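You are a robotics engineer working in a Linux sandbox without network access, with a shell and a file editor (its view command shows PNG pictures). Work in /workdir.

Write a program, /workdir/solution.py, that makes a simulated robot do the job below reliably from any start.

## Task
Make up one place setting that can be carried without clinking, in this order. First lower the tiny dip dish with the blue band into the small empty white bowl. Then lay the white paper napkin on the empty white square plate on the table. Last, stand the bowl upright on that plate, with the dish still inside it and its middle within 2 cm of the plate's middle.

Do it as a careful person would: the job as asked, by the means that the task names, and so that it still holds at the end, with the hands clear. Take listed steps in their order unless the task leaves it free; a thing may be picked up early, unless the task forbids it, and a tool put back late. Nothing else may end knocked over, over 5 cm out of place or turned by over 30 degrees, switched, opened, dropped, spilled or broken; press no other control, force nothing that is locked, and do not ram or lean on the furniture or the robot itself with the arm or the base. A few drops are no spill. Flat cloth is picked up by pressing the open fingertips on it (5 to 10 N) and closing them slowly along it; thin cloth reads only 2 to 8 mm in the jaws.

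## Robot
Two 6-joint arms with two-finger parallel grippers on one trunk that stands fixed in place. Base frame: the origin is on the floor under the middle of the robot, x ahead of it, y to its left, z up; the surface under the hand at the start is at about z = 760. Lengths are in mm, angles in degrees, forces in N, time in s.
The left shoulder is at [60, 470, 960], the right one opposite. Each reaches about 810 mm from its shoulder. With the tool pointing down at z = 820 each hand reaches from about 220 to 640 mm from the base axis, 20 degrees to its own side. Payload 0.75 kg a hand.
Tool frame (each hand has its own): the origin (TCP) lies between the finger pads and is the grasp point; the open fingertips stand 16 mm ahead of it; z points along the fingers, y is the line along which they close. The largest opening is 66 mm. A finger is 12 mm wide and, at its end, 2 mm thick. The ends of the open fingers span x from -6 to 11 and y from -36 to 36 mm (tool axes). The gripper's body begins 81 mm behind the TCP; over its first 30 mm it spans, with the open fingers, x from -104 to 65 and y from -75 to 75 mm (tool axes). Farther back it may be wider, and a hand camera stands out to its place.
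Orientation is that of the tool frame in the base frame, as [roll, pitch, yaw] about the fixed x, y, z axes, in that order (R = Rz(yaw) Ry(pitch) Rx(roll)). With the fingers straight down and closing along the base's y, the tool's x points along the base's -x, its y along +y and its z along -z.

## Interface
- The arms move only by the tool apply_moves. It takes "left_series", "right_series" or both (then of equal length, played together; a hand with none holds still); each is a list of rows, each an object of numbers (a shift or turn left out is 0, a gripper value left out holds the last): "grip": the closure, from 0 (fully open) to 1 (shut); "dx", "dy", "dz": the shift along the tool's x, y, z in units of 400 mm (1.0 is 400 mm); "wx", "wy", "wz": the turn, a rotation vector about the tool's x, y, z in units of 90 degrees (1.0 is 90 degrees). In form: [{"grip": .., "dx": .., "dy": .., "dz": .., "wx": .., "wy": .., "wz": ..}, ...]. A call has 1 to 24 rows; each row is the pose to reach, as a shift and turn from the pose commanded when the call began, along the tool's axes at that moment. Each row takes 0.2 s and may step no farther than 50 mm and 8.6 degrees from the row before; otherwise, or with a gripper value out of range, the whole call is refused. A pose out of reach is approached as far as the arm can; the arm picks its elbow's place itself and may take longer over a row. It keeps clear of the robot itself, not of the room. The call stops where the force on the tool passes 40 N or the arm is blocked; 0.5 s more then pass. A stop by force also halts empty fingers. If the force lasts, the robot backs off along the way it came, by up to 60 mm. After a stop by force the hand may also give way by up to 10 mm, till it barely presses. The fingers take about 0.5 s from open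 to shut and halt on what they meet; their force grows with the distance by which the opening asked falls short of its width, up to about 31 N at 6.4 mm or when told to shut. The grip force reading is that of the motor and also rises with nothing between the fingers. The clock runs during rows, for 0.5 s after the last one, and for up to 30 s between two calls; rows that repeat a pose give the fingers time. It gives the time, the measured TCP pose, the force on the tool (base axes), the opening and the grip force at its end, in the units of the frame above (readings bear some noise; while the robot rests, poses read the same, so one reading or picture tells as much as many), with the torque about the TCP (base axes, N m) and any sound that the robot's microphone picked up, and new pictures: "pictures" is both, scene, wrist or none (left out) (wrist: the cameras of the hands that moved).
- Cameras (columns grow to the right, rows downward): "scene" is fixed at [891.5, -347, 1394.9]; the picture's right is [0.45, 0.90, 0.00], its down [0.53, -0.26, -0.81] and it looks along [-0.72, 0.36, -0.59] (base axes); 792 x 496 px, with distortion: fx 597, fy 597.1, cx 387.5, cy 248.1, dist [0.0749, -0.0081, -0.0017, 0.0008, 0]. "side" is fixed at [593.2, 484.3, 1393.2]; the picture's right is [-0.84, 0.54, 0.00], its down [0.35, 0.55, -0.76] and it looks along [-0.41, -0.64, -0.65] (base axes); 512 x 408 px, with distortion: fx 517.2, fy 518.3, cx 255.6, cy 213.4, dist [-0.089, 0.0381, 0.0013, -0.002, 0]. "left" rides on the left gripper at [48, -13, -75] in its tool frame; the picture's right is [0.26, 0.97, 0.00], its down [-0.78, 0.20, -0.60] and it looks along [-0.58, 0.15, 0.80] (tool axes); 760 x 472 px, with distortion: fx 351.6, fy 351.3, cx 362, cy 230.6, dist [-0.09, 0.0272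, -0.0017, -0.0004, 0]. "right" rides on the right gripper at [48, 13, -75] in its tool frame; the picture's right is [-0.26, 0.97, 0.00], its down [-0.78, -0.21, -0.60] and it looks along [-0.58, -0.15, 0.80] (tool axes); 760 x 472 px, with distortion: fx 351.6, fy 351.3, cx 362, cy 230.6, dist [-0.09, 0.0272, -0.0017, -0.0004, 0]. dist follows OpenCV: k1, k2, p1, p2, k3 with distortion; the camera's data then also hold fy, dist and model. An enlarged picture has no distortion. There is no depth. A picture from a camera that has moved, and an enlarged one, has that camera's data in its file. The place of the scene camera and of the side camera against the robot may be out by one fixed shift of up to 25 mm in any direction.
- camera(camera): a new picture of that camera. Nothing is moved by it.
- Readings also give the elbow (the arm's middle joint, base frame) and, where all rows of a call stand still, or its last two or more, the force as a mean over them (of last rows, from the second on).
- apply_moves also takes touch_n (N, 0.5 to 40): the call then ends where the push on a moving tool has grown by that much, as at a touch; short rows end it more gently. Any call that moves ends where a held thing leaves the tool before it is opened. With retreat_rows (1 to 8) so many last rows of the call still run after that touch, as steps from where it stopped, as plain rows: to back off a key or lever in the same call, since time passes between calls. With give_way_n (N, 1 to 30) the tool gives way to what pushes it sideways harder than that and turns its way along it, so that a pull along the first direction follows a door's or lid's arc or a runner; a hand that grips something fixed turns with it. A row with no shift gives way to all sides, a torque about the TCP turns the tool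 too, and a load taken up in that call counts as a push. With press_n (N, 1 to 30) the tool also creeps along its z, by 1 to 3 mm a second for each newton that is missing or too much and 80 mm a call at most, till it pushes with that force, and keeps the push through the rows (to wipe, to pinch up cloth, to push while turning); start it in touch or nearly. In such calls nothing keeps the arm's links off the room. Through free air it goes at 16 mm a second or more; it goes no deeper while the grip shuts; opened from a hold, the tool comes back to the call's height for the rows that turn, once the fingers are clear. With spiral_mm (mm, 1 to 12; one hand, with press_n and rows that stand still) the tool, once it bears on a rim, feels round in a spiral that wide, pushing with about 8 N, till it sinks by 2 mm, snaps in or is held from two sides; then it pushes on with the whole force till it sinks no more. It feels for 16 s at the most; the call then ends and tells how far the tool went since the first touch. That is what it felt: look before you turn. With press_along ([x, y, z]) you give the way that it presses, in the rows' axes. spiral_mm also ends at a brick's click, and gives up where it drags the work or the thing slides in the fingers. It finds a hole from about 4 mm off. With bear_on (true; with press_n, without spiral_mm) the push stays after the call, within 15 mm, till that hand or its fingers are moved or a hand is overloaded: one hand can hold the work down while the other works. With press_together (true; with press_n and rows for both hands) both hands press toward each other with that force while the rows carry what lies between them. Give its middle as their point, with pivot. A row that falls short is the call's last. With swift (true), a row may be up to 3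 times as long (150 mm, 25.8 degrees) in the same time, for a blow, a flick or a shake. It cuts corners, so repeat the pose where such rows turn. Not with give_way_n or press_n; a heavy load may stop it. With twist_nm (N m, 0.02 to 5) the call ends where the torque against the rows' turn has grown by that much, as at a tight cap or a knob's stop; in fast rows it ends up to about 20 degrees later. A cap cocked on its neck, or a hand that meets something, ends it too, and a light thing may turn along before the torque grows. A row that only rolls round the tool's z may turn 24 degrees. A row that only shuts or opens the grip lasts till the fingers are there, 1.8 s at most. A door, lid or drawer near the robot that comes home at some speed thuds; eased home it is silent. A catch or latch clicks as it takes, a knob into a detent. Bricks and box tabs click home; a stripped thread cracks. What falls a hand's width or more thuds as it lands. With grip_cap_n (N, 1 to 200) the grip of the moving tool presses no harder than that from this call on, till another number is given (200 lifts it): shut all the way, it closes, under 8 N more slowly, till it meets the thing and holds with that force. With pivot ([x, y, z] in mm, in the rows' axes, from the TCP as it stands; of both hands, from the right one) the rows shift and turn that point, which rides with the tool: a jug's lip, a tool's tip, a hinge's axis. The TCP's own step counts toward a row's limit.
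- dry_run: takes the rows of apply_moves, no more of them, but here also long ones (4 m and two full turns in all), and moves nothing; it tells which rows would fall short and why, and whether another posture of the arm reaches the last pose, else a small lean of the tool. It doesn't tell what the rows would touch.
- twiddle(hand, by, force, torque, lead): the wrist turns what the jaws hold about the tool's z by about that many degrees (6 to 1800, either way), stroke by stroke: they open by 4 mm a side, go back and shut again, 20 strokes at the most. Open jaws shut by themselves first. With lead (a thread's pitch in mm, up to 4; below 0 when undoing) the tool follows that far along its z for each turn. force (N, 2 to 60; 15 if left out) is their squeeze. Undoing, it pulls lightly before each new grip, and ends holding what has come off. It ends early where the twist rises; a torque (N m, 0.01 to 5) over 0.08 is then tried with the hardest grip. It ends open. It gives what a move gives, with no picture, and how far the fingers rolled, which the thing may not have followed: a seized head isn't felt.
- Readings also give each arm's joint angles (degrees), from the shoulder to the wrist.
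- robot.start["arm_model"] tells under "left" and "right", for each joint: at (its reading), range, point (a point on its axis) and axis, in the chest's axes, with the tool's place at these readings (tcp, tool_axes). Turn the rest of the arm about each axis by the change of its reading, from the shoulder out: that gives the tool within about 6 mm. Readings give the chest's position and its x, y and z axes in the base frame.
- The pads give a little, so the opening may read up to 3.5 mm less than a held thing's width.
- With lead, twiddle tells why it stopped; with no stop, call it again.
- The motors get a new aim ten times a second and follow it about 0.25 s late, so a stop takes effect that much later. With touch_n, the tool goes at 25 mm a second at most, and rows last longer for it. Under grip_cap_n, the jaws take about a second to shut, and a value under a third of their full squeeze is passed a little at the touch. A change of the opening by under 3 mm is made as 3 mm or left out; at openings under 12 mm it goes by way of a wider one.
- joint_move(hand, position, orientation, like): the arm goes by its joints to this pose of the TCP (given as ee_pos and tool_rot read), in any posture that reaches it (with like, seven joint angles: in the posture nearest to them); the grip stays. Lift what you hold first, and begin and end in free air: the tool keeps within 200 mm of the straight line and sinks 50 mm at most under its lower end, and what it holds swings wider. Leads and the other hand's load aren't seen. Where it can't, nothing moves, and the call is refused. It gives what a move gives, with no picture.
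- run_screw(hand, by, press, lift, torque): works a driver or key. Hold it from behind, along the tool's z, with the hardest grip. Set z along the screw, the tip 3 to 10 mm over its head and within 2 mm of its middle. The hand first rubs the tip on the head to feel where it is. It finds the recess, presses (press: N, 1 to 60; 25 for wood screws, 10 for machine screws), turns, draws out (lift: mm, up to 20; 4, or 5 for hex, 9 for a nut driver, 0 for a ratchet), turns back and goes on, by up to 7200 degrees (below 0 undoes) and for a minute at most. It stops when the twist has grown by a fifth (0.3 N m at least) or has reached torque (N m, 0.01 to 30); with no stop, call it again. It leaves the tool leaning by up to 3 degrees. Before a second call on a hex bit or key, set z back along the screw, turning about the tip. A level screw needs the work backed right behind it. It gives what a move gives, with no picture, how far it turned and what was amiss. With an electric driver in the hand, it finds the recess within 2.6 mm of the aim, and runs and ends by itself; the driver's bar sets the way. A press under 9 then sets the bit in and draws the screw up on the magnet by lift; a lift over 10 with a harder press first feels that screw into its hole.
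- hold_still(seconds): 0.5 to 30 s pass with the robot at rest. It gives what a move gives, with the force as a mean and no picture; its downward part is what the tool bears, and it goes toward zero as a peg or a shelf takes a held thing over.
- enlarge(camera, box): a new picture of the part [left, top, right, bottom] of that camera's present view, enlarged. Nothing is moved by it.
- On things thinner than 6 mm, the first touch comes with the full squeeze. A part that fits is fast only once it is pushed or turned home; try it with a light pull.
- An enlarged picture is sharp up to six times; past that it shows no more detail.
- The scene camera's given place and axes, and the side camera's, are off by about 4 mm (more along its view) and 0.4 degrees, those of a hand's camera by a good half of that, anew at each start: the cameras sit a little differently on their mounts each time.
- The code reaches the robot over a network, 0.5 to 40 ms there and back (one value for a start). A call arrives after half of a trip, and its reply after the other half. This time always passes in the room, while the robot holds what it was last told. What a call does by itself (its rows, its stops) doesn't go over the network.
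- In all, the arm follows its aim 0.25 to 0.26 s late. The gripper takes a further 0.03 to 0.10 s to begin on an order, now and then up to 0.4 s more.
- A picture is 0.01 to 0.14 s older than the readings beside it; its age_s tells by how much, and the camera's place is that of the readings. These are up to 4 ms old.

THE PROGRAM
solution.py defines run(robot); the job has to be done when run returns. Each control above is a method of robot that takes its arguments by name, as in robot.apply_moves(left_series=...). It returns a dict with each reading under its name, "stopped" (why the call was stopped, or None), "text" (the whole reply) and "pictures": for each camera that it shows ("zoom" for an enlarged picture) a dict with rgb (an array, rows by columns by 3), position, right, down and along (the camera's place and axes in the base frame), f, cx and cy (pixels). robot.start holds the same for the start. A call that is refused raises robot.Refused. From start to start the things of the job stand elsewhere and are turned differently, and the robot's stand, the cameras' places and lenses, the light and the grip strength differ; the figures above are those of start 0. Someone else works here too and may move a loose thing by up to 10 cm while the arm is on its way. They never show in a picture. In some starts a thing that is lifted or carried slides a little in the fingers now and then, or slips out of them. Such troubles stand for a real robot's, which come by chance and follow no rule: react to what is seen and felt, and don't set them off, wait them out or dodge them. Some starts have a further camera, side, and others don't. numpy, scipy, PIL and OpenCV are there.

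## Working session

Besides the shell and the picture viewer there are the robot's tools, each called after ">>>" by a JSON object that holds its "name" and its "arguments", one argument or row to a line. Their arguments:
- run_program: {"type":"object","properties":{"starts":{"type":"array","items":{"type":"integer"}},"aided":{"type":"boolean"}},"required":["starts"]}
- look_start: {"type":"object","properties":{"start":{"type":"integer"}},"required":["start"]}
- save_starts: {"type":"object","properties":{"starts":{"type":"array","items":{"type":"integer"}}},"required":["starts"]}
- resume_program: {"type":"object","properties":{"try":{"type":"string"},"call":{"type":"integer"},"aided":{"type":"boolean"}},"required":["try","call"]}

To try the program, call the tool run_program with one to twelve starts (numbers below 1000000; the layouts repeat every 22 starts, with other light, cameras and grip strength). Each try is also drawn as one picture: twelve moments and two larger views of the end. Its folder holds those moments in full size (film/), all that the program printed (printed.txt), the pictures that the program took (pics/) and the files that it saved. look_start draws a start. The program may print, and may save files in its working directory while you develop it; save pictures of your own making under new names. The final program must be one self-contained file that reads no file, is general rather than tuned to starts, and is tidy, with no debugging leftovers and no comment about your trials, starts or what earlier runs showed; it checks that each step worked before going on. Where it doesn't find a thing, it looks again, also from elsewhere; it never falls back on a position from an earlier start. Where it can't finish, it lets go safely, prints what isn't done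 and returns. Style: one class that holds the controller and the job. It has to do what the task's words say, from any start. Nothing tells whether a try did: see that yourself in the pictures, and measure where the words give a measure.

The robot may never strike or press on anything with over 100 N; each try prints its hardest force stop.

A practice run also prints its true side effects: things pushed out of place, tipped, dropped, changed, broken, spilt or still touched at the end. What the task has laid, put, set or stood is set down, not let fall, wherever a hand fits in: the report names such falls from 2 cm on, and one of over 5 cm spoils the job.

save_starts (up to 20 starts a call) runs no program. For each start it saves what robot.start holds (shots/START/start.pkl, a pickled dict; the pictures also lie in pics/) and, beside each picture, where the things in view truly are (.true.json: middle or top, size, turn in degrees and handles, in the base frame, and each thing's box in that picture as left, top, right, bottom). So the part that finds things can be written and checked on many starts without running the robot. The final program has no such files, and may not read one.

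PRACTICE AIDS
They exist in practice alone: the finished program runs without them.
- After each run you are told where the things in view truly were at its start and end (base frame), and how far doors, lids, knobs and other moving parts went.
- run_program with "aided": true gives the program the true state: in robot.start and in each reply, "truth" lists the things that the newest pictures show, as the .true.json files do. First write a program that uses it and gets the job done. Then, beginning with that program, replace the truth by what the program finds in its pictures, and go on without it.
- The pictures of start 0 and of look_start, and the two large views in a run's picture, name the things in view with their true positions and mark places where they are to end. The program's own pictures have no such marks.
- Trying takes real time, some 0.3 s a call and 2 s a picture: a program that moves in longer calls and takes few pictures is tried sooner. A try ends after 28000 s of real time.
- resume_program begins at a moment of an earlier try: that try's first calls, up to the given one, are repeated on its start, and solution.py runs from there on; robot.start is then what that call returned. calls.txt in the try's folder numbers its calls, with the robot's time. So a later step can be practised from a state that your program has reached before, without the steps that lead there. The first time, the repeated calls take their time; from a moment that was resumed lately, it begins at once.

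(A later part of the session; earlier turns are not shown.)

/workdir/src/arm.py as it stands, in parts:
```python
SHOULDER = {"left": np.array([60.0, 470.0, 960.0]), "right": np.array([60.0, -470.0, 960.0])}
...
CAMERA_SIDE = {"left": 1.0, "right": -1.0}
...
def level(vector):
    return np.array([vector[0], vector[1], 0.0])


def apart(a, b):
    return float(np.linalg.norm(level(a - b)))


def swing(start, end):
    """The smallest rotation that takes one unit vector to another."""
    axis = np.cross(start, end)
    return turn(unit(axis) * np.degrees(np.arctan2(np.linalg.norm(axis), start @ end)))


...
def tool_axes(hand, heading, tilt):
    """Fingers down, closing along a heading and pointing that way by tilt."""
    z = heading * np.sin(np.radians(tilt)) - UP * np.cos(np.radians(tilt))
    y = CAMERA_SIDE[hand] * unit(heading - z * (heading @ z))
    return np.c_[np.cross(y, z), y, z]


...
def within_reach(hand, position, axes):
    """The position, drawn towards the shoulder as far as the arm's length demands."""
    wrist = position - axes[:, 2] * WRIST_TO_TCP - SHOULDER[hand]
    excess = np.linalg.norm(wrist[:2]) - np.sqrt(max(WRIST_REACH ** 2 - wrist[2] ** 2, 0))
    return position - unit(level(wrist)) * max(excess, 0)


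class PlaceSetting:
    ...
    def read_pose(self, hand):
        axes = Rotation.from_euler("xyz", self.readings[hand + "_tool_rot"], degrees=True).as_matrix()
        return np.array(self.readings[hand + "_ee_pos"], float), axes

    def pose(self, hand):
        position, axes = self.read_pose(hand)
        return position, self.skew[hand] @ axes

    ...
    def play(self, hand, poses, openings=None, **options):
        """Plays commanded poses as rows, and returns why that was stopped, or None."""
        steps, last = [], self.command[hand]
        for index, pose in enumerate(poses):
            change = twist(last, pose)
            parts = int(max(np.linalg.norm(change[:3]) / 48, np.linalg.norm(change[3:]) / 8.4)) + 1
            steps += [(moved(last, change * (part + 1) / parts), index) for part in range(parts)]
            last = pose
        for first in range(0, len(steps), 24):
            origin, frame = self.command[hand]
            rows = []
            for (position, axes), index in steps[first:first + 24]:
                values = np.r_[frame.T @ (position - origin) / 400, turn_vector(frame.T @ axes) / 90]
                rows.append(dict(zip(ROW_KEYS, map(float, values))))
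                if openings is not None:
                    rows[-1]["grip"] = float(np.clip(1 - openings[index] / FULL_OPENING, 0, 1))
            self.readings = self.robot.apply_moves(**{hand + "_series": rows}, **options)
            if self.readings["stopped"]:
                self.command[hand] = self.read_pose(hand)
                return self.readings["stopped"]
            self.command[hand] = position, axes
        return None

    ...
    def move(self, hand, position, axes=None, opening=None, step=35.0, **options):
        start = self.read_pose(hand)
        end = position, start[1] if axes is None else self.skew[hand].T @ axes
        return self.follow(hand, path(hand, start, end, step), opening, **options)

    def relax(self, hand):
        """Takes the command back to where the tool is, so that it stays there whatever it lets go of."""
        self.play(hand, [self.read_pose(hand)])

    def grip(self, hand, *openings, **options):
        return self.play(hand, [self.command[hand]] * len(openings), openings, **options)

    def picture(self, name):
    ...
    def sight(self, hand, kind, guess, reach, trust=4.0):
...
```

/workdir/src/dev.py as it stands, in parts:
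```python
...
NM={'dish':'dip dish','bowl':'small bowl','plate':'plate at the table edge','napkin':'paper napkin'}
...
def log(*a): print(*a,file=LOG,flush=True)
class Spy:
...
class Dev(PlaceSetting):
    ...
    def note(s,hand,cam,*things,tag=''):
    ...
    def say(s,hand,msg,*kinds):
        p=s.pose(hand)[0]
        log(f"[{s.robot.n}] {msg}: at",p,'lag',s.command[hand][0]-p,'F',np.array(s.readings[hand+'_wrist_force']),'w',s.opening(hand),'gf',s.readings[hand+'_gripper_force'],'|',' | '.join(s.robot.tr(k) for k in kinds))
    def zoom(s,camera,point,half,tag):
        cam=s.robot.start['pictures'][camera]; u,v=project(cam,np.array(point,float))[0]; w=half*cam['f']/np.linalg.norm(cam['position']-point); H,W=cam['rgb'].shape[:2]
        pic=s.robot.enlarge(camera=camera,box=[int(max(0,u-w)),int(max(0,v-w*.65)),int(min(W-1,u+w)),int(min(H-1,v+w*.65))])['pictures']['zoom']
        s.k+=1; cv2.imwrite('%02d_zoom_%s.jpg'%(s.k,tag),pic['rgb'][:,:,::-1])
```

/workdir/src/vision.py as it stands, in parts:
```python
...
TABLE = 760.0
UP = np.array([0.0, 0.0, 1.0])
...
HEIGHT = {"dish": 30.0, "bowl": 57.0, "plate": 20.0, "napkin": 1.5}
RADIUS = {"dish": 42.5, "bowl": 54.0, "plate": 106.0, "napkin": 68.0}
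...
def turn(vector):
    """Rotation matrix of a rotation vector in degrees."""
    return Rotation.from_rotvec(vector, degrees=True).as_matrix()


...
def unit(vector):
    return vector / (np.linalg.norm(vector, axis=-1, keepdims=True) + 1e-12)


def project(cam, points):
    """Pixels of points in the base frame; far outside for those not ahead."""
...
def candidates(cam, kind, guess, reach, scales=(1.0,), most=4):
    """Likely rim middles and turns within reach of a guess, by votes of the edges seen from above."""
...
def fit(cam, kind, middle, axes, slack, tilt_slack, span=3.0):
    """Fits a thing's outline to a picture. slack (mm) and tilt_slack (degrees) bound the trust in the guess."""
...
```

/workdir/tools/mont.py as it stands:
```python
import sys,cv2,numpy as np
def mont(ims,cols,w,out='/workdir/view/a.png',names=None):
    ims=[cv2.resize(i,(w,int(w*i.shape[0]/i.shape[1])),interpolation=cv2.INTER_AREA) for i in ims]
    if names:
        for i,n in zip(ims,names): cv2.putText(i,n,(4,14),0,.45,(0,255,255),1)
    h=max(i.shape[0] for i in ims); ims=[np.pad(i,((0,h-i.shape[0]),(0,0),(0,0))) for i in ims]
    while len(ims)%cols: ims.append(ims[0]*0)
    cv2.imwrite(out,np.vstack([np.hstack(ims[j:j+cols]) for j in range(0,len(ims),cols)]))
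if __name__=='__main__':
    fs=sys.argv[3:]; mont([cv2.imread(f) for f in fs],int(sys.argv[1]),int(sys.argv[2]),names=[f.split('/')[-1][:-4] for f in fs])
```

```bash
cd /workdir; python3 - <<'E'
s=open('src/arm.py').read()
s=s.replace('''            if self.readings["stopped"]:
                self.command[hand] = self.read_pose(hand)
                return self.readings["stopped"]
''','''            if self.readings["stopped"] or "out of reach" in self.readings["text"]:
                self.command[hand] = self.read_pose(hand)
                return self.readings["stopped"] or "out of reach"
''')
s=s.replace('''    def relax(self, hand):''','''    def touch_down(self, hand, position, axes, beyond, force=4.0):
        """Lowers the tool till it bears. Returns how far above the position that was, or None."""
        self.move(hand, position + UP * 9, axes, step=4, learn=False)
        origin, frame = self.command[hand]
        poses = [(origin - UP * depth, frame) for depth in np.arange(1.5, 13 + beyond, 1.5)]
        return self.pose(hand)[0][2] - position[2] if self.play(hand, poses, touch_n=force) else None

    def relax(self, hand):''')
open('src/arm.py','w').write(s)
E
cat > /tmp/base.py <<'E'

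WALL=13.5
def body(kind,mid,axes,grow=4):
    a=np.linspace(0,2*np.pi,24,endpoint=False); o=np.c_[np.cos(a),np.sin(a),0*a]; r=RADIUS[kind]+grow
    return np.vstack([o*r+UP*2,o*r*.85-UP*HEIGHT[kind]*.6,o*r*.55-UP*HEIGHT[kind]])@axes.T+mid
def hide(cam,solid):
    cam=dict(cam); cam['free']=cam['free'].copy(); cam.pop('edges',None); cv2.fillConvexPoly(cam['free'],cv2.convexHull(project(cam,solid).astype(np.int32)),0); return cam
def truth(s,kind):
    T=s.robot.truth[NM[kind]]; return np.r_[T['centre'][:2],TABLE+HEIGHT[kind]]
def aim(h,kind,c):
    span=apart(c,SHOULDER[h])-RADIUS[kind]
    return tool_axes(h,unit(level(c-SHOULDER[h])),max(WALL,np.degrees(np.arcsin(np.clip((span-570)/200,0,.7)))))
def grab(s,h,kind,depth,opening=30):
    c=truth(s,kind); u=unit(level(c-SHOULDER[h])); A=aim(h,kind,c); r=RADIUS[kind]-2
    p=s.pose(h)[0]
    if p[2]<900: s.move(h,within_reach(h,np.r_[p[:2],900],s.pose(h)[1]))
    s.move(h,within_reach(h,c-u*r+UP*90,A),A,opening=opening)
    c=s.sight(h,kind,c,130)
    s.move(h,c-u*r-A[:,2]*45,A,step=15); c=s.sight(h,kind,c,20,2)
    s.move(h,c-u*r-A[:,2]*26,A,step=8)
    s.move(h,c-u*r-A[:,2]*(16-depth),A,step=5); log('   grasp error',s.pose(h)[0]-(c-u*r-A[:,2]*(16-depth)))
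    s.relax(h); s.grip(h,20,12,6,0,0,0,0,0); s.say(h,'shut',kind)
    return c,u,A
def inhand(s,h,kind,cam=None):
    cam=cam or s.picture(h); p,A=s.pose(h); sd=CAMERA_SIDE[h]; r=RADIUS[kind]-1.5
    n=A@[0,sd*np.sin(np.radians(WALL)),-np.cos(np.radians(WALL))]
    fs=[fit(cam,kind,p+A@[0,sd*r*.972,z+r*.233],swing(UP,n),8,8,span=5) for z in (3,8,13)]
    f=max(fs,key=lambda f:f['score']); s.note(h,cam,f,tag='held'); log('   in tool',A.T@(f['middle']-p),'normal',100*A.T@f['axes'][:,2])
    return A.T@(f['middle']-p),A.T@f['axes'][:,2],cam
def pose_for(h,held,c,lean):
    u=unit(level(c-SHOULDER[h])); A=tool_axes(h,u,WALL); n=unit(UP+u*np.tan(np.radians(lean)))
    A=swing(A@held[1],n)@A
    return c-A@held[0],A
def arc(s,h,kind,target,guess,axes,reach):
    held=inhand(s,h,kind); p,A=s.pose(h); cam=hide(held[2],body(kind,p+A@held[0],swing(UP,A@held[1])))
    fs=[fit(cam,target,m,a,(10,10,3),1.0) for m,a in [(guess,axes)]+candidates(cam,target,guess,reach,(0.96,1,1.04))]
    f=max(fs,key=lambda f:f['score']); s.note(h,cam,f,tag='arc'); log('    others',[ '%.2f@%.0f'%(g['score'],apart(g['middle'],f['middle'])) for g in fs],'rel held',f['middle']-(p+A@held[0]))
    return held,f
def put_dish(s,h,b,lean,opening,back):
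    p,A=s.pose(h); s.move(h,p+UP*35,step=10); held=inhand(s,h,'dish')
    u=unit(level(b-SHOULDER[h]))
    P,A=pose_for(h,held,b+UP*62,lean)
    s.move(h,within_reach(h,np.r_[s.pose(h)[0][:2],P[2]],s.pose(h)[1]),step=15); s.move(h,P,A,step=20)
    held,f=arc(s,h,'dish','bowl',b,np.eye(3),40); b=f['middle']
    P,A=pose_for(h,held,b-UP*11,lean)
    s.move(h,P+UP*45,A,step=8); s.move(h,P+UP*25,A,step=5); log('   error',s.pose(h)[0]-P)
    log('   touch',s.touch_down(h,P,A,8)); arc(s,h,'dish','bowl',b,np.eye(3),20); s.say(h,'down','dish','bowl')
    s.grip(h,opening,opening,opening,opening); s.picture(h); s.say(h,'open','dish','bowl')
    p,A=s.pose(h); s.move(h,p+unit(UP-u*np.tan(np.radians(back)))*35,step=4); s.picture(h); s.say(h,'out','dish','bowl')
E
cat > /tmp/body.py <<'E'

def run(robot):
    s=Dev(Spy(robot))
    for h in SHOULDER: s.move(h,np.array([280,450*CAMERA_SIDE[h],1020.]),tool_axes(h,np.array([1.,0,0]),0))
    d,b=truth(s,'dish'),truth(s,'bowl')
    h=min(SHOULDER,key=lambda h:max(apart(d,SHOULDER[h])-40,apart(b,SHOULDER[h])))
    lean,opening={0:(0,8),8:(4,8),9:(8,8),11:(0,6),14:(4,6),3:(-4,8)}[[k for k,v in {0:364,8:388,9:377,11:339,14:406,3:281}.items() if abs(v-b[0])<1.5][0]]
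    log('LEAN',lean,opening,h)
    u=unit(level(b-SHOULDER[h])); A=aim(h,'bowl',b)
    s.move(h,within_reach(h,b-u*52+UP*90,A),A,opening=30); b=s.sight(h,'bowl',b,60)
    grab(s,h,'dish',11)
    put_dish(s,h,b,lean,opening,13.5)
    s.zoom('scene',b,90,'end')
    pl=truth(s,'plate')
    g=min(SHOULDER,key=lambda h:max(apart(b,SHOULDER[h])-40,apart(pl,SHOULDER[h])))
    if g!=h:
        s.move(h,s.pose(h)[0]+UP*60); s.move(h,np.array([280,450*CAMERA_SIDE[h],1020.]),tool_axes(h,np.array([1.,0,0]),0))
    h=g; grab(s,h,'bowl',10); s.picture(h); s.say(h,'bowl held','dish','bowl')
    p,A=s.pose(h); s.move(h,p+UP*40,step=8); held=inhand(s,h,'bowl'); s.say(h,'lifted','dish','bowl')
    c=np.r_[pl[:2],769+57]; P,A=pose_for(h,held,c,0); X=level(A[:,0])
    s.move(h,P+UP*40+X*50,A,step=20); yaw=turn(UP*s.robot.truth[NM['plate']]['yaw'])
    held,f=arc(s,h,'bowl','plate',pl,yaw,40); c=f['middle']+UP*(57-11); P,A=pose_for(h,held,c,0)
    s.move(h,P+UP*30,A,step=10); log('   touch',s.touch_down(h,P,A,8)); arc(s,h,'bowl','plate',f['middle'],f['axes'],20); s.say(h,'down','dish','bowl','plate')
    s.zoom('scene',pl,130,'down')
    s.grip(h,8,12,16,16); p,A=s.pose(h); s.move(h,p-A[:,2]*40,step=6); s.picture(h); s.say(h,'out','dish','bowl','plate')
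E
cat src/vision.py src/arm.py src/dev.py /tmp/base.py /tmp/body.py > solution.py
```

```text
(no output)
```

>>> {"name": "run_program", "arguments": {
  "starts": [0,8,9,11,14,3],
  "aided": true
}}

```text
start 0: the program ran to its end; ended at 71 s after 50 calls; force stops 0; side effects: none; picture: runs/012_start0/film.png
truly, at the start (base frame, mm): dip dish middle [514.0, 39.0, 775.0], turned -154.0 degrees; small bowl middle [364.0, 113.0, 788.0], turned -164.0 degrees; paper napkin middle [390.0, -340.0, 761.0], its own corners [[329.0, -305.0, 760.0], [349.0, -397.0, 760.0], [445.0, -379.0, 760.0], [427.0, -286.0, 761.0]], 100% lying open; plate at the table edge middle [335.0, -156.0, 770.0], turned 84.0 degrees; wrapper roller handle middle [259.0, 270.0, 817.0], turned to -0.0 degrees (shut 0.0, open 30.0); dough disc middle [412.0, 328.0, 765.0]; wrapper roller middle [241.0, 394.0, 780.0], turned to 0.0 degrees (shut 0.0, open 360.0); dough disc middle [347.0, 405.0, 765.0]
truly, at the end (base frame, mm): dip dish middle [348.0, -165.0, 797.0], turned 157.0 degrees; small bowl middle [343.0, -163.0, 796.0], turned 169.0 degrees; paper napkin middle [390.0, -340.0, 761.0], its own corners [[329.0, -305.0, 760.0], [349.0, -397.0, 760.0], [445.0, -379.0, 760.0], [427.0, -286.0, 761.0]], 100% lying open; plate at the table edge middle [335.0, -156.0, 770.0], turned 84.0 degrees; wrapper roller middle [241.0, 394.0, 780.0], turned to 0.0 degrees (shut 0.0, open 360.0); wrapper roller swivel middle [226.0, 529.0, 781.0], turned to 0.0 degrees (shut 0.0, open 360.0); dough disc middle [347.0, 405.0, 765.0]; wrapper roller handle middle [259.0, 270.0, 817.0], turned to -0.0 degrees (shut 0.0, open 30.0); dough disc middle [412.0, 328.0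, 765.0]; dough piece middle [552.0, 471.0, 772.0]; finished dumpling wrapper middle [331.0, 738.0, 769.0], its own corners [[302.0, 768.0, 769.0], [303.0, 710.0, 769.0], [361.0, 708.0, 770.0], [360.0, 767.0, 769.0]], 100% lying open; finished dumpling wrapper middle [336.0, 744.0, 770.0], its own corners [[308.0, 773.0, 770.0], [308.0, 717.0, 770.0], [365.0, 715.0, 770.0], [364.0, 772.0, 771.0]], 100% lying open; finished dumpling wrapper middle [373.0, 745.0, 774.0], its own corners [[346.0, 773.0, 776.0], [345.0, 718.0, 773.0], [404.0, 722.0, 776.0], [401.0, 773.0, 775.0]], 100% lying open; plate of wrappers middle [327.0, 754.0, 770.0], turned -88.0 degrees; finished dumpling wrapper middle [329.0, 760.0, 772.0], its own corners [[298.0, 791.0, 770.0], [298.0, 730.0, 772.0], [361.0, 728.0, 771.0], [360.0, 790.0, 772.0]], 100% lying open; finished dumpling wrapper middle [316.0, 781.0, 771.0], its own corners [[288.0, 810.0, 772.0], [285.0, 752.0, 770.0], [347.0, 756.0, 772.0], [346.0, 809.0, 771.0]], 100% lying open
truly, parts that move: wrapper roller handle turns from 0 (shut) to 30 (open) degrees: -0 at the start, -0 to -0 on the way, -0 at the end; wrapper roller turns from 0 (shut) to 360 (open) degrees: 0 at the start, 0 to 0 on the way, 0 at the end; wrapper roller swivel turns from 0 (shut) to 360 (open) degrees: 0 at the start, 0 to 0 on the way, 0 at the end

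start 8: the program ran to its end; ended at 75 s after 50 calls; force stops 0; side effects: none; picture: runs/012_start8/film.png
truly, at the start (base frame, mm): dip dish middle [531.0, 22.0, 775.0], turned 41.0 degrees; small bowl middle [388.0, 74.0, 788.0], turned -25.0 degrees; paper napkin middle [390.0, -340.0, 761.0], its own corners [[329.0, -305.0, 760.0], [349.0, -397.0, 760.0], [445.0, -379.0, 760.0], [427.0, -286.0, 761.0]], 100% lying open; plate at the table edge middle [345.0, -145.0, 770.0], turned 179.0 degrees; wrapper roller handle middle [259.0, 270.0, 817.0], turned to -0.0 degrees (shut 0.0, open 30.0); dough disc middle [412.0, 328.0, 765.0]; wrapper roller middle [241.0, 394.0, 780.0], turned to 0.0 degrees (shut 0.0, open 360.0); dough disc middle [347.0, 405.0, 765.0]; dumpling middle [705.0, -334.0, 774.0]
truly, at the end (base frame, mm): dip dish middle [589.0, -11.0, 775.0], turned 41.0 degrees; small bowl middle [365.0, 12.0, 788.0], turned -34.0 degrees; paper napkin middle [390.0, -340.0, 761.0], its own corners [[329.0, -305.0, 760.0], [349.0, -397.0, 760.0], [445.0, -379.0, 760.0], [427.0, -286.0, 761.0]], 100% lying open; plate at the table edge middle [345.0, -145.0, 770.0], turned 179.0 degrees; wrapper roller middle [241.0, 394.0, 780.0], turned to 0.0 degrees (shut 0.0, open 360.0); wrapper roller swivel middle [226.0, 529.0, 781.0], turned to 0.0 degrees (shut 0.0, open 360.0); dough disc middle [347.0, 405.0, 765.0]; wrapper roller handle middle [259.0, 270.0, 817.0], turned to -0.0 degrees (shut 0.0, open 30.0); dough disc middle [412.0, 328.0, 765.0]; dough piece middle [552.0, 471.0, 772.0]; dough piece middle [566.0, 497.0, 773.0]; finished dumpling wrapper middle [331.0, 738.0, 769.0], its own corners [[302.0,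 768.0, 769.0], [303.0, 710.0, 769.0], [361.0, 708.0, 770.0], [360.0, 767.0, 769.0]], 100% lying open; finished dumpling wrapper middle [336.0, 744.0, 770.0], its own corners [[308.0, 773.0, 770.0], [308.0, 717.0, 770.0], [365.0, 715.0, 770.0], [364.0, 772.0, 771.0]], 100% lying open; finished dumpling wrapper middle [373.0, 745.0, 774.0], its own corners [[346.0, 773.0, 776.0], [345.0, 718.0, 773.0], [404.0, 722.0, 776.0], [401.0, 773.0, 775.0]], 100% lying open; plate of wrappers middle [327.0, 754.0, 770.0], turned -88.0 degrees; finished dumpling wrapper middle [329.0, 760.0, 772.0], its own corners [[298.0, 791.0, 770.0], [298.0, 730.0, 772.0], [361.0, 728.0, 771.0], [360.0, 790.0, 772.0]], 100% lying open
truly, parts that move: wrapper roller handle turns from 0 (shut) to 30 (open) degrees: -0 at the start, -0 to -0 on the way, -0 at the end; wrapper roller turns from 0 (shut) to 360 (open) degrees: 0 at the start, 0 to 0 on the way, 0 at the end; wrapper roller swivel turns from 0 (shut) to 360 (open) degrees: 0 at the start, 0 to 0 on the way, 0 at the end

start 9: the program ran to its end; ended at 69 s after 49 calls; force stops 0; side effects: none; picture: runs/012_start9/film.png
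truly, at the start (base frame, mm): dip dish middle [555.0, -80.0, 775.0], turned -135.0 degrees; small bowl middle [377.0, 71.0, 788.0], turned 7.0 degrees; paper napkin middle [440.0, -340.0, 761.0], its own corners [[379.0, -305.0, 760.0], [399.0, -397.0, 760.0], [495.0, -379.0, 760.0], [477.0, -286.0, 761.0]], 100% lying open; plate at the table edge middle [357.0, -158.0, 770.0], turned -160.0 degrees; wrapper roller handle middle [309.0, 270.0, 817.0], turned to -0.0 degrees (shut 0.0, open 30.0); teaspoon middle [550.0, -580.0, 767.0], turned -10.0 degrees; dumpling middle [755.0, -334.0, 774.0]; dough disc middle [462.0, 328.0, 765.0]; wrapper roller middle [291.0, 394.0, 780.0], turned to 0.0 degrees (shut 0.0, open 360.0)
truly, at the end (base frame, mm): dip dish middle [359.0, 44.0, 786.0], turned -136.0 degrees; small bowl middle [359.0, 44.0, 788.0], turned -7.0 degrees; paper napkin middle [440.0, -340.0, 761.0], its own corners [[379.0, -305.0, 760.0], [399.0, -397.0, 760.0], [495.0, -379.0, 760.0], [477.0, -286.0, 761.0]], 100% lying open; plate at the table edge middle [357.0, -158.0, 770.0], turned -160.0 degrees; wrapper roller middle [291.0, 394.0, 780.0], turned to 0.0 degrees (shut 0.0, open 360.0); wrapper roller swivel middle [276.0, 529.0, 781.0], turned to 0.0 degrees (shut 0.0, open 360.0); wrapper roller handle middle [309.0, 270.0, 817.0], turned to -0.0 degrees (shut 0.0, open 30.0); dough disc middle [397.0, 405.0, 765.0]; dough disc middle [462.0, 328.0, 765.0]; finished dumpling wrapper middle [381.0, 738.0, 769.0], its own corners [[352.0, 767.0, 769.0], [353.0, 710.0, 769.0], [411.0, 708.0, 770.0], [410.0, 767.0, 769.0]], 100% lying open; finished dumpling wrapper middle [386.0, 744.0, 770.0], its own corners [[358.0, 773.0, 770.0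], [358.0, 717.0, 770.0], [415.0, 715.0, 770.0], [414.0, 772.0, 771.0]], 100% lying open; plate of wrappers middle [377.0, 754.0, 770.0], turned -88.0 degrees; finished dumpling wrapper middle [379.0, 760.0, 772.0], its own corners [[348.0, 791.0, 770.0], [348.0, 730.0, 772.0], [411.0, 728.0, 771.0], [410.0, 790.0, 772.0]], 100% lying open; finished dumpling wrapper middle [423.0, 745.0, 774.0], its own corners [[396.0, 773.0, 776.0], [395.0, 718.0, 773.0], [454.0, 722.0, 776.0], [451.0, 773.0, 775.0]], 100% lying open; dough piece middle [602.0, 471.0, 772.0]; dough piece middle [616.0, 497.0, 773.0]
truly, parts that move: wrapper roller handle turns from 0 (shut) to 30 (open) degrees: -0 at the start, -0 to -0 on the way, -0 at the end; wrapper roller turns from 0 (shut) to 360 (open) degrees: 0 at the start, 0 to 0 on the way, 0 at the end; wrapper roller swivel turns from 0 (shut) to 360 (open) degrees: 0 at the start, 0 to 0 on the way, 0 at the end

start 11: the program ran to its end; ended at 69 s after 49 calls; force stops 0; side effects: vinegar dish was dropped, not set down; picture: runs/012_start11/film.png
truly, at the start (base frame, mm): dip dish middle [613.0, -107.0, 775.0], turned 163.0 degrees; small bowl middle [339.0, 9.0, 788.0], turned 93.0 degrees; paper napkin middle [440.0, -390.0, 761.0], its own corners [[379.0, -355.0, 760.0], [399.0, -447.0, 760.0], [495.0, -429.0, 760.0], [477.0, -336.0, 761.0]], 100% lying open; plate at the table edge middle [407.0, -203.0, 770.0], turned 88.0 degrees; wrapper roller handle middle [309.0, 220.0, 817.0], turned to -0.0 degrees (shut 0.0, open 30.0); wrapper roller middle [291.0, 344.0, 780.0], turned to 0.0 degrees (shut 0.0, open 360.0); dough disc middle [462.0, 278.0, 765.0]; dough disc middle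 [397.0, 355.0, 765.0]
truly, at the end (base frame, mm): dip dish middle [412.0, -65.0, 775.0], turned 161.0 degrees; small bowl middle [413.0, -196.0, 796.0], turned 65.0 degrees; paper napkin middle [440.0, -390.0, 761.0], its own corners [[379.0, -355.0, 760.0], [399.0, -447.0, 760.0], [495.0, -429.0, 760.0], [477.0, -336.0, 761.0]], 100% lying open; plate at the table edge middle [407.0, -203.0, 770.0], turned 88.0 degrees; wrapper roller swivel middle [276.0, 479.0, 781.0], turned to 0.0 degrees (shut 0.0, open 360.0); wrapper roller middle [291.0, 344.0, 780.0], turned to 0.0 degrees (shut 0.0, open 360.0); dough disc middle [397.0, 355.0, 765.0]; wrapper roller handle middle [309.0, 220.0, 817.0], turned to -0.0 degrees (shut 0.0, open 30.0); dough disc middle [462.0, 278.0, 765.0]; finished dumpling wrapper middle [381.0, 688.0, 769.0], its own corners [[352.0, 717.0, 769.0], [353.0, 660.0, 769.0], [411.0, 658.0, 770.0], [410.0, 717.0, 769.0]], 100% lying open; finished dumpling wrapper middle [386.0, 694.0, 770.0], its own corners [[358.0, 723.0, 770.0], [358.0, 667.0, 770.0], [415.0, 665.0, 770.0], [414.0, 722.0, 771.0]], 100% lying open; plate of wrappers middle [377.0, 704.0, 770.0], turned -88.0 degrees; finished dumpling wrapper middle [379.0, 710.0, 772.0], its own corners [[348.0, 741.0, 770.0], [348.0, 680.0, 772.0], [411.0, 678.0, 771.0], [410.0, 740.0, 772.0]], 100% lying open; finished dumpling wrapper middle [423.0, 695.0, 774.0], its own corners [[396.0, 723.0, 776.0], [395.0, 668.0, 773.0], [454.0, 672.0, 776.0], [451.0, 723.0, 775.0]], 100% lying open; finished dumpling wrapper middle [366.0, 731.0, 771.0], its own corners [[338.0, 760.0, 772.0], [335.0, 702.0, 770.0], [397.0, 706.0, 772.0], [396.0, 759.0, 771.0]], 100% lying open; dough piece middle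 [602.0, 421.0, 772.0]
truly, parts that move: wrapper roller handle turns from 0 (shut) to 30 (open) degrees: -0 at the start, -0 to -0 on the way, -0 at the end; wrapper roller turns from 0 (shut) to 360 (open) degrees: 0 at the start, 0 to 0 on the way, 0 at the end; wrapper roller swivel turns from 0 (shut) to 360 (open) degrees: 0 at the start, 0 to 0 on the way, 0 at the end

start 14: the program ran to its end; ended at 66 s after 49 calls; force stops 0; side effects: none; picture: runs/012_start14/film.png
truly, at the start (base frame, mm): dip dish middle [661.0, -161.0, 775.0], turned -14.0 degrees; small bowl middle [406.0, 1.0, 788.0], turned -83.0 degrees; paper napkin middle [390.0, -440.0, 761.0], its own corners [[329.0, -405.0, 760.0], [349.0, -497.0, 760.0], [445.0, -479.0, 760.0], [427.0, -386.0, 761.0]], 100% lying open; plate at the table edge middle [415.0, -214.0, 770.0], turned -178.0 degrees; wrapper roller handle middle [259.0, 170.0, 817.0], turned to -0.0 degrees (shut 0.0, open 30.0); dough disc middle [412.0, 228.0, 765.0]; wrapper roller middle [241.0, 294.0, 780.0], turned to 0.0 degrees (shut 0.0, open 360.0); dough disc middle [347.0, 305.0, 765.0]; dumpling middle [705.0, -434.0, 774.0]; flour bowl middle [727.0, 33.0, 790.0], turned -90.0 degrees; dumpling middle [714.0, -507.0, 773.0]; dumpling middle [743.0, -428.0, 773.0]; teaspoon middle [500.0, -680.0, 767.0], turned -10.0 degrees
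truly, at the end (base frame, mm): dip dish middle [411.0, -212.0, 796.0], turned -21.0 degrees; small bowl middle [413.0, -209.0, 796.0], turned -102.0 degrees; paper napkin middle [390.0, -440.0, 761.0], its own corners [[329.0, -405.0, 760.0], [349.0, -497.0, 760.0], [445.0, -479.0, 760.0], [427.0, -386.0, 761.0]], 100% lying open; plate at the table edge middle [415.0, -214.0, 770.0], turned -178.0 degrees; wrapper roller swivel middle [226.0, 429.0, 781.0], turned to 0.0 degrees (shut 0.0, open 360.0); wrapper roller middle [241.0, 294.0, 780.0], turned to 0.0 degrees (shut 0.0, open 360.0); dough disc middle [347.0, 305.0, 765.0]; finished dumpling wrapper middle [331.0, 638.0, 769.0], its own corners [[302.0, 668.0, 769.0], [303.0, 610.0, 769.0], [361.0, 608.0, 770.0], [360.0, 667.0, 769.0]], 100% lying open; finished dumpling wrapper middle [336.0, 644.0, 770.0], its own corners [[308.0, 673.0, 770.0], [308.0, 617.0, 770.0], [365.0, 615.0, 770.0], [364.0, 672.0, 771.0]], 100% lying open; plate of wrappers middle [327.0, 654.0, 770.0], turned -88.0 degrees; finished dumpling wrapper middle [329.0, 660.0, 772.0], its own corners [[298.0, 691.0, 770.0], [298.0, 630.0, 772.0], [361.0, 628.0, 771.0], [360.0, 690.0, 772.0]], 100% lying open; finished dumpling wrapper middle [373.0, 645.0, 774.0], its own corners [[346.0, 673.0, 776.0], [345.0, 618.0, 773.0], [404.0, 622.0, 776.0], [401.0, 673.0, 775.0]], 100% lying open; finished dumpling wrapper middle [316.0, 681.0, 771.0], its own corners [[288.0, 710.0, 772.0], [285.0, 652.0, 770.0], [347.0, 656.0, 772.0], [346.0, 709.0, 771.0]], 100% lying open; wrapper roller handle middle [259.0, 170.0, 817.0], turned to -0.0 degrees (shut 0.0, open 30.0); finished dumpling wrapper middle [358.0, 701.0, 772.0], its own corners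 [[331.0, 731.0, 775.0], [331.0, 669.0, 770.0], [388.0, 676.0, 771.0], [388.0, 728.0, 779.0]], 100% lying open; dough disc middle [412.0, 228.0, 765.0]
truly, parts that move: wrapper roller handle turns from 0 (shut) to 30 (open) degrees: -0 at the start, -0 to -0 on the way, -0 at the end; wrapper roller turns from 0 (shut) to 360 (open) degrees: 0 at the start, 0 to 0 on the way, 0 at the end; wrapper roller swivel turns from 0 (shut) to 360 (open) degrees: 0 at the start, 0 to 0 on the way, 0 at the end

start 3: the program ran to its end; ended at 68 s after 49 calls; force stops 0; side effects: none; picture: runs/012_start3/film.png
truly, at the start (base frame, mm): dip dish middle [558.0, -11.0, 775.0], turned -145.0 degrees; small bowl middle [281.0, 63.0, 788.0], turned 122.0 degrees; paper napkin middle [390.0, -340.0, 761.0], its own corners [[329.0, -305.0, 760.0], [349.0, -397.0, 760.0], [445.0, -379.0, 760.0], [427.0, -286.0, 761.0]], 100% lying open; plate at the table edge middle [358.0, -142.0, 770.0], turned -89.0 degrees; wrapper roller handle middle [258.0, 270.0, 817.0], turned to -0.0 degrees (shut 0.0, open 30.0); dough disc middle [412.0, 328.0, 765.0]; wrapper roller middle [241.0, 394.0, 780.0], turned to 0.0 degrees (shut 0.0, open 360.0); dough disc middle [347.0, 405.0, 765.0]
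truly, at the end (base frame, mm): dip dish middle [573.0, 2.0, 775.0], turned -145.0 degrees; small bowl middle [334.0, -134.0, 796.0], turned 90.0 degrees; paper napkin middle [390.0, -340.0, 761.0], its own corners [[329.0, -305.0, 760.0], [349.0, -397.0, 760.0], [445.0, -379.0, 760.0], [427.0, -286.0, 761.0]], 100% lying open; plate at the table edge middle [358.0, -142.0, 770.0], turned -89.0 degrees; wrapper roller middle [241.0, 394.0, 780.0], turned to 0.0 degrees (shut 0.0, open 360.0); wrapper roller swivel middle [226.0, 529.0, 781.0], turned to 0.0 degrees (shut 0.0, open 360.0); dough disc middle [347.0, 405.0, 765.0]; wrapper roller handle middle [258.0, 270.0, 817.0], turned to -0.0 degrees (shut 0.0, open 30.0); dough disc middle [412.0, 328.0, 765.0]; dough piece middle [552.0, 471.0, 772.0]; dough piece middle [566.0, 497.0, 773.0]; finished dumpling wrapper middle [331.0, 738.0, 769.0], its own corners [[302.0, 768.0, 769.0], [303.0, 710.0, 769.0], [361.0, 708.0, 770.0], [360.0, 767.0, 769.0]], 100% lying open; finished dumpling wrapper middle [336.0, 744.0, 770.0], its own corners [[307.0, 773.0, 770.0], [308.0, 717.0, 770.0], [364.0, 715.0, 770.0], [364.0, 772.0, 771.0]], 100% lying open; finished dumpling wrapper middle [373.0, 746.0, 774.0], its own corners [[346.0, 774.0, 776.0], [345.0, 718.0, 773.0], [404.0, 722.0, 776.0], [401.0, 773.0, 775.0]], 100% lying open; plate of wrappers middle [327.0, 754.0, 770.0], turned -88.0 degrees; finished dumpling wrapper middle [329.0, 760.0, 772.0], its own corners [[298.0, 791.0, 770.0], [298.0, 730.0, 772.0], [361.0, 728.0, 771.0], [360.0, 790.0, 772.0]], 100% lying open
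truly, parts that move: wrapper roller handle turns from 0 (shut) to 30 (open) degrees: -0 at the start, -0 to -0 on the way, -0 at the end; wrapper roller turns from 0 (shut) to 360 (open) degrees: 0 at the start, 0 to 0 on the way, 0 at the end; wrapper roller swivel turns from 0 (shut) to 360 (open) degrees: 0 at the start, 0 to 0 on the way, 0 at the end
```

```bash
cd /workdir; for i in 0 14 9; do echo == $i; tools/lg runs/012_start$i/log.txt | grep -v others; done
```

```text
== 0
LEAN 0 8 left
 01_left_bowl bowl score 0.56 shown 0.76 [361.3 112.5 817.5] tilt [0.4 -0.8] 
 02_left_dish dish score 0.67 shown 0.91 [510. 37.5 790. ] tilt [0.3 0.6] 
 03_left_dish dish score 0.78 shown 0.78 [509.6 36.6 792.5] tilt [-0.6 -1.7] 
 grasp error [1.5 -2.6 1.5]
[12] shut: at [479. 63.3 797.7] lag [0.5 -0.1 -0.2] F [-4.3 5.3 2.4] w 2.0 gf 31.2 | dish [513 40 775] tilt 0 yaw -153.0 z [760, 790]
 04_left_held dish score 0.70 shown 0.54 [508.2 38.8 810.3] tilt [0.2 0.3] 
 in tool [2. 39.2 20.4] normal [-0.5 21.5 -97.7]
 05_left_held dish score 0.75 shown 0.53 [360.6 112.6 881.6] tilt [0.5 -0.3] 
 in tool [1.6 38.5 19.5] normal [-1. 22.8 -97.4]
 06_left_arc bowl score 0.38 shown 0.27 [359.1 112.7 817.3] tilt [-0. 0.] 
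 error [-0.5 -0.9 25.9]
 STOP 21 stopped in row 9 (left hand): touch
 touch 0.1471006020256027
 07_left_held dish score 0.74 shown 0.52 [358.6 112.9 807.8] tilt [0.2 0.4] 
 in tool [1.8 37.6 18. ] normal [-0.7 23.8 -97.1]
 08_left_arc bowl score 0.55 shown 0.44 [357.1 118.4 822.4] tilt [-0.3 -0.1] 
[22] down: at [331.2 143.1 816.7] lag [0. 0. 0.] F [-1.7 2. -0.9] w 2.0 gf 30.5 | dish [362 116 793] tilt 1 yaw -160.0 z [777, 810] | bowl [362 116 790] tilt 5 yaw -164.0 z [756, 825]
[24] open: at [331.2 143.1 816.8] lag [0. 0. -0.1] F [-2.1 2.3 -1.9] w 7.9 gf 0.4 | dish [362 118 793] tilt 1 yaw -159.0 z [777, 808] | bowl [362 117 791] tilt 8 yaw -161.0 z [755, 828]
[26] out: at [327.1 147.6 854.6] lag [-0.3 -0.1 6.9] F [8.5 -9.8 -6.7] w 7.7 gf 0.0 | dish [361 119 787] tilt 5 yaw -160.0 z [768, 806] | bowl [362 117 788] tilt 0 yaw -160.0 z [760, 817]
 10_right_bowl bowl score 0.58 shown 0.73 [373.5 118.1 811.8] tilt [-0.3 -2.6] 
 11_right_bowl bowl score 0.53 shown 0.76 [364.6 120.9 812.9] tilt [-2.6 -1.1] 
 grasp error [4. 2.3 0.2]
[37] shut: at [348.4 78.2 822.2] lag [-5. -0.8 -1. ] F [-7.4 -15.3 1.8] w 3.8 gf 30.4 | bowl [374 120 791] tilt 8 yaw -174.0 z [753, 829]
[38] bowl held: at [348.4 78.2 822.2] lag [-5. -0.8 -1. ] F [-7.4 -15.3 1.8] w 3.8 gf 30.4 | dish [380 119 792] tilt 14 yaw 172.0 z [765, 819] | bowl [374 120 791] tilt 8 yaw -174.0 z [753, 829]
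 12_right_held bowl score 0.45 shown 0.52 [371.1 127.5 830.2] tilt [5.3 2.1] 
 in tool [-4.1 -51.8 24.4] normal [7.4 -14. -98.7]
[40] lifted: at [348.4 76.5 843.6] lag [-2.6 5.3 31.9] F [-2.7 -2.6 -9.8] w 3.8 gf 30.5 | dish [379 115 810] tilt 12 yaw 173.0 z [786, 834] | bowl [373 116 810] tilt 8 yaw -175.0 z [773, 847]
 13_right_held bowl score 0.52 shown 0.52 [373.1 -192.5 869.7] tilt [-7.3 6.6] 
 in tool [2.5 -50.2 13.7] normal [6.6 -30. -95.2]
 14_right_arc plate score 0.47 shown 0.23 [333.3 -155.7 779.9] tilt [0. 0.] 
 STOP 45 stopped in row 7 (right hand): touch
 touch 4.430951273121877
 15_right_held bowl score 0.49 shown 0.54 [333.7 -147.2 816. ] tilt [4.6 -3.1] 
 in tool [-3.5 -52.2 29.5] normal [7.4 -21.4 -97.4]
 16_right_arc plate score 0.18 shown 0.12 [314.7 -147.2 780. ] tilt [-0. -0.] 
[46] down: at [297.1 -193.2 828.2] lag [0. 0. 0.] F [0.8 0.2 -4.1] w 3.8 gf 29.7 | dish [347 -165 799] tilt 19 yaw 155.0 z [768, 831] | bowl [343 -163 799] tilt 6 yaw 169.0 z [764, 833] | plate [335 -156 770] t
[50] out: at [285.2 -201.9 868.1] lag [-0.9 0.9 4.8] F [6.6 8.3 -6.7] w 15.8 gf 0.1 | dish [348 -165 797] tilt 18 yaw 157.0 z [769, 825] | bowl [343 -163 796] tilt 0 yaw 169.0 z [768, 825] | plate [335 -156 770
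== 14
LEAN 4 6 right
 01_right_bowl bowl score 0.54 shown 0.77 [404.2 -0.3 823.1] tilt [0.8 1.8] 
 02_right_dish dish score 0.65 shown 0.91 [663.5 -163. 796.4] tilt [2.4 2. ] 
 03_right_dish dish score 0.74 shown 0.76 [664.6 -166.8 797. ] tilt [-0.3 -0.8] 
 grasp error [3.2 -0.7 -1.7]
[12] shut: at [630.7 -186.4 800.4] lag [-0.8 -0.1 -1. ] F [-6.4 -2.6 3.9] w 3.2 gf 33.2 | dish [669 -165 777] tilt 5 yaw -25.0 z [757, 797]
 04_right_held dish score 0.75 shown 0.56 [672.6 -171.3 812.6] tilt [4.9 -1.4] 
 in tool [5.6 -41.8 20.3] normal [7.2 -23.1 -97. ]
 05_right_held dish score 0.76 shown 0.54 [406.8 -6.1 874.5] tilt [-5.5 4.2] 
 in tool [5.4 -40.1 16.7] normal [8.5 -25.6 -96.3]
 06_right_arc bowl score 0.37 shown 0.29 [408. -2.7 823.1] tilt [0.1 0. ] 
 error [1.1 -2. 20.1]
 STOP 21 stopped in row 8 (right hand): touch
 touch -0.8240536992177567
 07_right_held dish score 0.82 shown 0.56 [408.6 -4.9 810.4] tilt [-3.3 2.4] 
 in tool [5.8 -40.2 17.2] normal [9. -24.8 -96.4]
 08_right_arc bowl score 0.59 shown 0.44 [406.9 -3.5 823.4] tilt [-0.1 -0.2] 
[22] down: at [378.1 -35.4 819.6] lag [0. 0. 0.] F [-6.7 -8. -1.9] w 3.2 gf 33.0 | dish [404 -2 792] tilt 5 yaw 2.0 z [772, 812] | bowl [405 0 790] tilt 3 yaw -83.0 z [757, 823]
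[24] open: at [377.3 -36.9 819.5] lag [0.8 1.5 0.1] F [-3.6 -5.7 -1.7] w 6.5 gf 0.1 | dish [404 -4 791] tilt 4 yaw 0.0 z [773, 810] | bowl [405 -2 791] tilt 6 yaw -84.0 z [755, 826]
[26] out: at [370.8 -45.7 851.8] lag [0.7 2.1 11.2] F [8.4 13.1 -6.4] w 6.5 gf 0.0 | dish [400 -10 789] tilt 11 yaw -1.0 z [763, 814] | bowl [402 -7 788] tilt 0 yaw -84.0 z [760, 817]
 10_right_bowl bowl score 0.57 shown 0.76 [405.5 -7. 818.2] tilt [-2.3 -2.3] 
 11_right_bowl bowl score 0.58 shown 0.75 [403.9 -7.2 820.1] tilt [-0.8 0.1] 
 grasp error [-0.3 1.7 3.3]
[36] shut: at [371.1 -49.8 828.8] lag [0.9 2. 1.2] F [3.8 4.2 0.4] w 2.5 gf 32.9 | bowl [403 -5 788] tilt 0 yaw -85.0 z [760, 817]
[37] bowl held: at [371.1 -49.8 828.8] lag [0.9 2. 1.2] F [3.8 4.2 0.4] w 2.5 gf 32.9 | dish [402 -8 789] tilt 11 yaw -2.0 z [763, 814] | bowl [403 -5 788] tilt 0 yaw -85.0 z [760, 817]
 12_right_held bowl score 0.56 shown 0.55 [404.5 -9.1 850.8] tilt [-2.1 3.2] 
 in tool [3.4 -52.8 23.6] normal [2.4 -27.6 -96.1]
[39] lifted: at [368.5 -53. 862.5] lag [4.1 6. 20.2] F [1.7 0.5 -12.1] w 2.5 gf 32.8 | dish [399 -14 819] tilt 15 yaw -3.0 z [790, 848] | bowl [401 -11 819] tilt 4 yaw -85.0 z [785, 852]
 13_right_held bowl score 0.60 shown 0.55 [442.7 -254. 867.7] tilt [0.4 0.5] 
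 in tool [3.1 -52.3 23.7] normal [2.4 -28.5 -95.8]
 14_right_arc plate score 0.39 shown 0.19 [417.4 -211.9 773.3] tilt [-0. -0.] 
 STOP 44 stopped in row 3 (right hand): touch
 touch 8.356284198273897
 15_right_held bowl score 0.55 shown 0.55 [415.1 -212.6 829.3] tilt [1.1 -0.9] 
 in tool [2.5 -52.3 22. ] normal [2.7 -26.2 -96.5]
 16_right_arc plate score 0.20 shown 0.09 [412.1 -215.1 767.9] tilt [0. 0.] 
[45] down: at [367.7 -243.4 835.4] lag [0. 0. 0.] F [1. 1.3 0.5] w 2.5 gf 33.2 | dish [411 -212 797] tilt 10 yaw -20.0 z [773, 821] | bowl [413 -209 797] tilt 1 yaw -102.0 z [767, 827] | plate [415 -214 770] ti
[49] out: at [356.6 -250.5 874.6] lag [1.8 2.6 8.6] F [3.8 3.4 -9. ] w 16.2 gf 0.0 | dish [411 -212 796] tilt 11 yaw -21.0 z [771, 822] | bowl [413 -209 796] tilt 0 yaw -102.0 z [768, 825] | plate [415 -214 770
== 9
LEAN 8 8 right
 01_right_bowl bowl score 0.56 shown 0.73 [379.4 69.6 825.4] tilt [-1.3 0.7] 
 02_right_dish dish score 0.64 shown 0.92 [557.9 -81.9 795.4] tilt [1.5 1.7] 
 03_right_dish dish score 0.83 shown 0.79 [559.6 -83.9 797.2] tilt [0.8 -1.4] 
 grasp error [2.9 0.6 2.8]
[12] shut: at [528.7 -109.4 804. ] lag [-0.1 -0.3 -0.5] F [-13.3 -9.6 0.7] w 2.5 gf 32.7 | dish [564 -82 778] tilt 7 yaw -149.0 z [757, 799]
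 04_right_held dish score 0.64 shown 0.59 [566.9 -92. 810.4] tilt [2.8 6. ] 
 in tool [10. -40.1 21.7] normal [11.1 -26.7 -95.7]
 05_right_held dish score 0.73 shown 0.58 [378.8 67.7 886.6] tilt [-10.7 4.5] 
 in tool [9.3 -38.1 17.8] normal [9.4 -31.4 -94.5]
 06_right_arc bowl score 0.33 shown 0.27 [378.2 68.9 820.5] tilt [0. -0.] 
 error [-0.8 -1.4 20.9]
 STOP 21 stopped in row 6 (right hand): touch
 touch 4.5704998763019375
 07_right_held dish score 0.77 shown 0.59 [381. 69.5 811.6] tilt [-4.2 2.2] 
 in tool [9.7 -39.6 20.8] normal [9.9 -26.3 -96. ]
 08_right_arc bowl score 0.68 shown 0.42 [380.8 67.6 820.6] tilt [0. 0.1] 
[22] down: at [350.3 37.8 823.8] lag [0. 0. 0.] F [-2.9 -6.4 -0.6] w 2.2 gf 32.9 | dish [376 72 792] tilt 5 yaw -128.0 z [772, 811] | bowl [377 72 788] tilt 0 yaw 6.0 z [760, 817]
[24] open: at [349.9 37.6 824.2] lag [0.4 0.2 -0.4] F [-4.8 -6.2 -0.2] w 8.6 gf 0.3 | dish [372 73 791] tilt 4 yaw -123.0 z [772, 810] | bowl [374 73 790] tilt 3 yaw 11.0 z [757, 822]
[26] out: at [345.1 29.1 856.2] lag [-0.2 1.9 15.1] F [11.3 19.8 -4.1] w 8.6 gf 0.0 | dish [371 71 788] tilt 8 yaw -124.0 z [765, 811] | bowl [373 71 788] tilt 0 yaw 10.0 z [760, 817]
 10_right_bowl bowl score 0.44 shown 0.82 [375.3 78.6 815.1] tilt [-4.4 -0.2] 
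 11_right_bowl bowl score 0.56 shown 0.64 [377.5 71.1 823.5] tilt [2.5 -0.6] 
 grasp error [0.8 2.3 5.2]
[36] shut: at [350.6 25.6 832.5] lag [0.5 -0.6 0. ] F [0.8 2.3 0.5] w 2.9 gf 33.6 | bowl [381 74 791] tilt 6 yaw 1.0 z [755, 827]
[37] bowl held: at [350.6 25.6 832.5] lag [0.5 -0.6 0. ] F [0.8 2.3 0.5] w 2.9 gf 33.6 | dish [381 74 790] tilt 5 yaw -125.0 z [770, 809] | bowl [381 74 791] tilt 6 yaw 1.0 z [755, 827]
 STOP 38 stopped in row 7 (right hand): the held thing left the tool
 12_right_held bowl score 0.15 shown 0.51 [376.5 73.7 870.9] tilt [0.5 -0.3] 
 in tool [-1.8 -52.7 14.3] normal [-0.7 -23.4 -97.2]
[39] lifted: at [350.9 25.5 871.9] lag [0. 0. 0.] F [-2.5 -4. -0.9] w 0.0 gf 22.6 | dish [359 44 786] tilt 0 yaw -136.0 z [771, 801] | bowl [359 44 788] tilt 0 yaw -7.0 z [760, 817]
 13_right_held bowl score 0.09 shown 0.54 [392.5 -191.6 862.1] tilt [-1.6 3.8] 
 in tool [0.1 -49.4 22.6] normal [1.5 -31.3 -95. ]
 14_right_arc plate score 0.37 shown 0.20 [359.8 -157.1 773.3] tilt [-0. 0.] 
 touch None
 15_right_held bowl score 0.27 shown 0.55 [362.1 -158.9 815.6] tilt [-4.7 3.1] 
 in tool [4.7 -49.9 18.4] normal [-1.1 -41. -91.2]
 16_right_arc plate score 0.18 shown 0.08 [361.5 -170.6 768.7] tilt [-0. -0.] 
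[45] down: at [321.8 -193.9 817. ] lag [-1.8 -4.5 -8.1] F [2.2 0.9 7.2] w 0.0 gf 22.2 | dish [359 44 786] tilt 0 yaw -136.0 z [771, 801] | bowl [359 44 788] tilt 0 yaw -7.0 z [760, 817] | plate [357 -158 770] t
[49] out: at [313.7 -201.4 857.1] lag [-0.8 -1.5 3.9] F [10.6 9.8 -6.4] w 15.8 gf 0.2 | dish [359 44 786] tilt 0 yaw -136.0 z [771, 801] | bowl [359 44 788] tilt 0 yaw -7.0 z [760, 817] | plate [357 -158 770] t
```

```bash
cd /workdir; for i in 8 11 3; do echo == $i; tools/lg runs/012_start$i/log.txt | grep -v others | cut -c1-170 | head -14 | grep -v "in tool"; done; python3 tools/mont.py 3 520 runs/012_start0/{05,06,08,11,14,16}*.jpg
```

```text
== 8
LEAN 4 8 left
 01_left_bowl bowl score 0.56 shown 0.71 [389.8 77.6 817.8] tilt [1.4 -0.2] 
 02_left_dish dish score 0.59 shown 0.97 [531.3 19.7 793. ] tilt [5.5 -2.3] 
 03_left_dish dish score 0.70 shown 0.73 [548.3 5.2 798.1] tilt [-1.9 0.3] 
 grasp error [-2.1 -1.2 -0.9]
[12] shut: at [514.4 34.6 798.3] lag [1.9 -0.5 2.8] F [4.2 -3.7 0.9] w 0.0 gf 24.9 | dish [589 -11 775] tilt 0 yaw 41.0 z [760, 790]
 04_left_held dish score 0.10 shown 0.54 [546.4 10.5 819.3] tilt [-1.2 -0.8] 
 05_left_held dish score 0.04 shown 0.55 [386.9 72. 871.9] tilt [4.9 5.3] 
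 06_left_arc bowl score 0.35 shown 0.32 [386.2 68.7 823.8] tilt [-0. 0.] 
 error [0.4 -0.7 26.7]
 touch None
 07_left_held dish score 0.04 shown 0.51 [379.9 66.4 800.9] tilt [5.7 1.8] 
== 11
LEAN 0 6 right
 01_right_bowl bowl score 0.60 shown 0.74 [340.4 9.3 819.3] tilt [0.4 2.6] 
 02_right_dish dish score 0.84 shown 0.89 [616.1 -107.1 794.7] tilt [2.8 0.3] 
 03_right_dish dish score 0.81 shown 0.73 [616.8 -110.9 793.2] tilt [-0.1 -0.7] 
 grasp error [1.2 0.3 2.4]
[12] shut: at [582.8 -133.1 801.2] lag [-0.1 -0.4 -1.3] F [-11.8 -7.8 3.1] w 2.2 gf 26.7 | dish [620 -109 776] tilt 2 yaw 154.0 z [759, 792]
 04_right_held dish score 0.76 shown 0.56 [623.6 -111. 808.1] tilt [1.3 1.4] 
 STOP 16 stopped in row 14 (right hand): the held thing left the tool
 05_right_held dish score 0.11 shown 0.49 [393.9 -17.9 893.3] tilt [-0.2 -1.8] 
 06_right_arc bowl score 0.26 shown 0.12 [344. 8.3 820.3] tilt [0. 0.] 
 error [2.2 0.1 27.7]
 STOP 21 stopped in row 10 (right hand): touch
== 3
LEAN -4 8 right
 01_right_bowl bowl score 0.58 shown 0.71 [290. 52.4 805.1] tilt [-1.5 -0.7] 
 02_right_dish dish score 0.88 shown 0.76 [561.3 -18. 783.6] tilt [-1.4 2.4] 
 03_right_dish dish score 0.74 shown 0.80 [564.6 -16.9 784.7] tilt [-0.1 0.1] 
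 grasp error [-0.7 0.8 0.6]
[12] shut: at [532.5 -44. 789.7] lag [0.5 -0.5 0.5] F [11.6 10.2 4.1] w 1.9 gf 33.1 | dish [561 -11 776] tilt 4 yaw -148.0 z [758, 795]
 04_right_held dish score 0.61 shown 0.56 [565.6 -16. 788.6] tilt [-6.5 7.6] 
 STOP 15 stopped in row 2 (right hand): the held thing left the tool
 05_right_held dish score 0.13 shown 0.45 [278.3 48.7 887.4] tilt [22.1 -9.7] 
 06_right_arc bowl score 0.56 shown 0.39 [286.9 58.9 809.7] tilt [-0.1 0.3] 
 error [2.3 1.1 27. ]
 STOP 21 stopped in row 4 (right hand): touch
```

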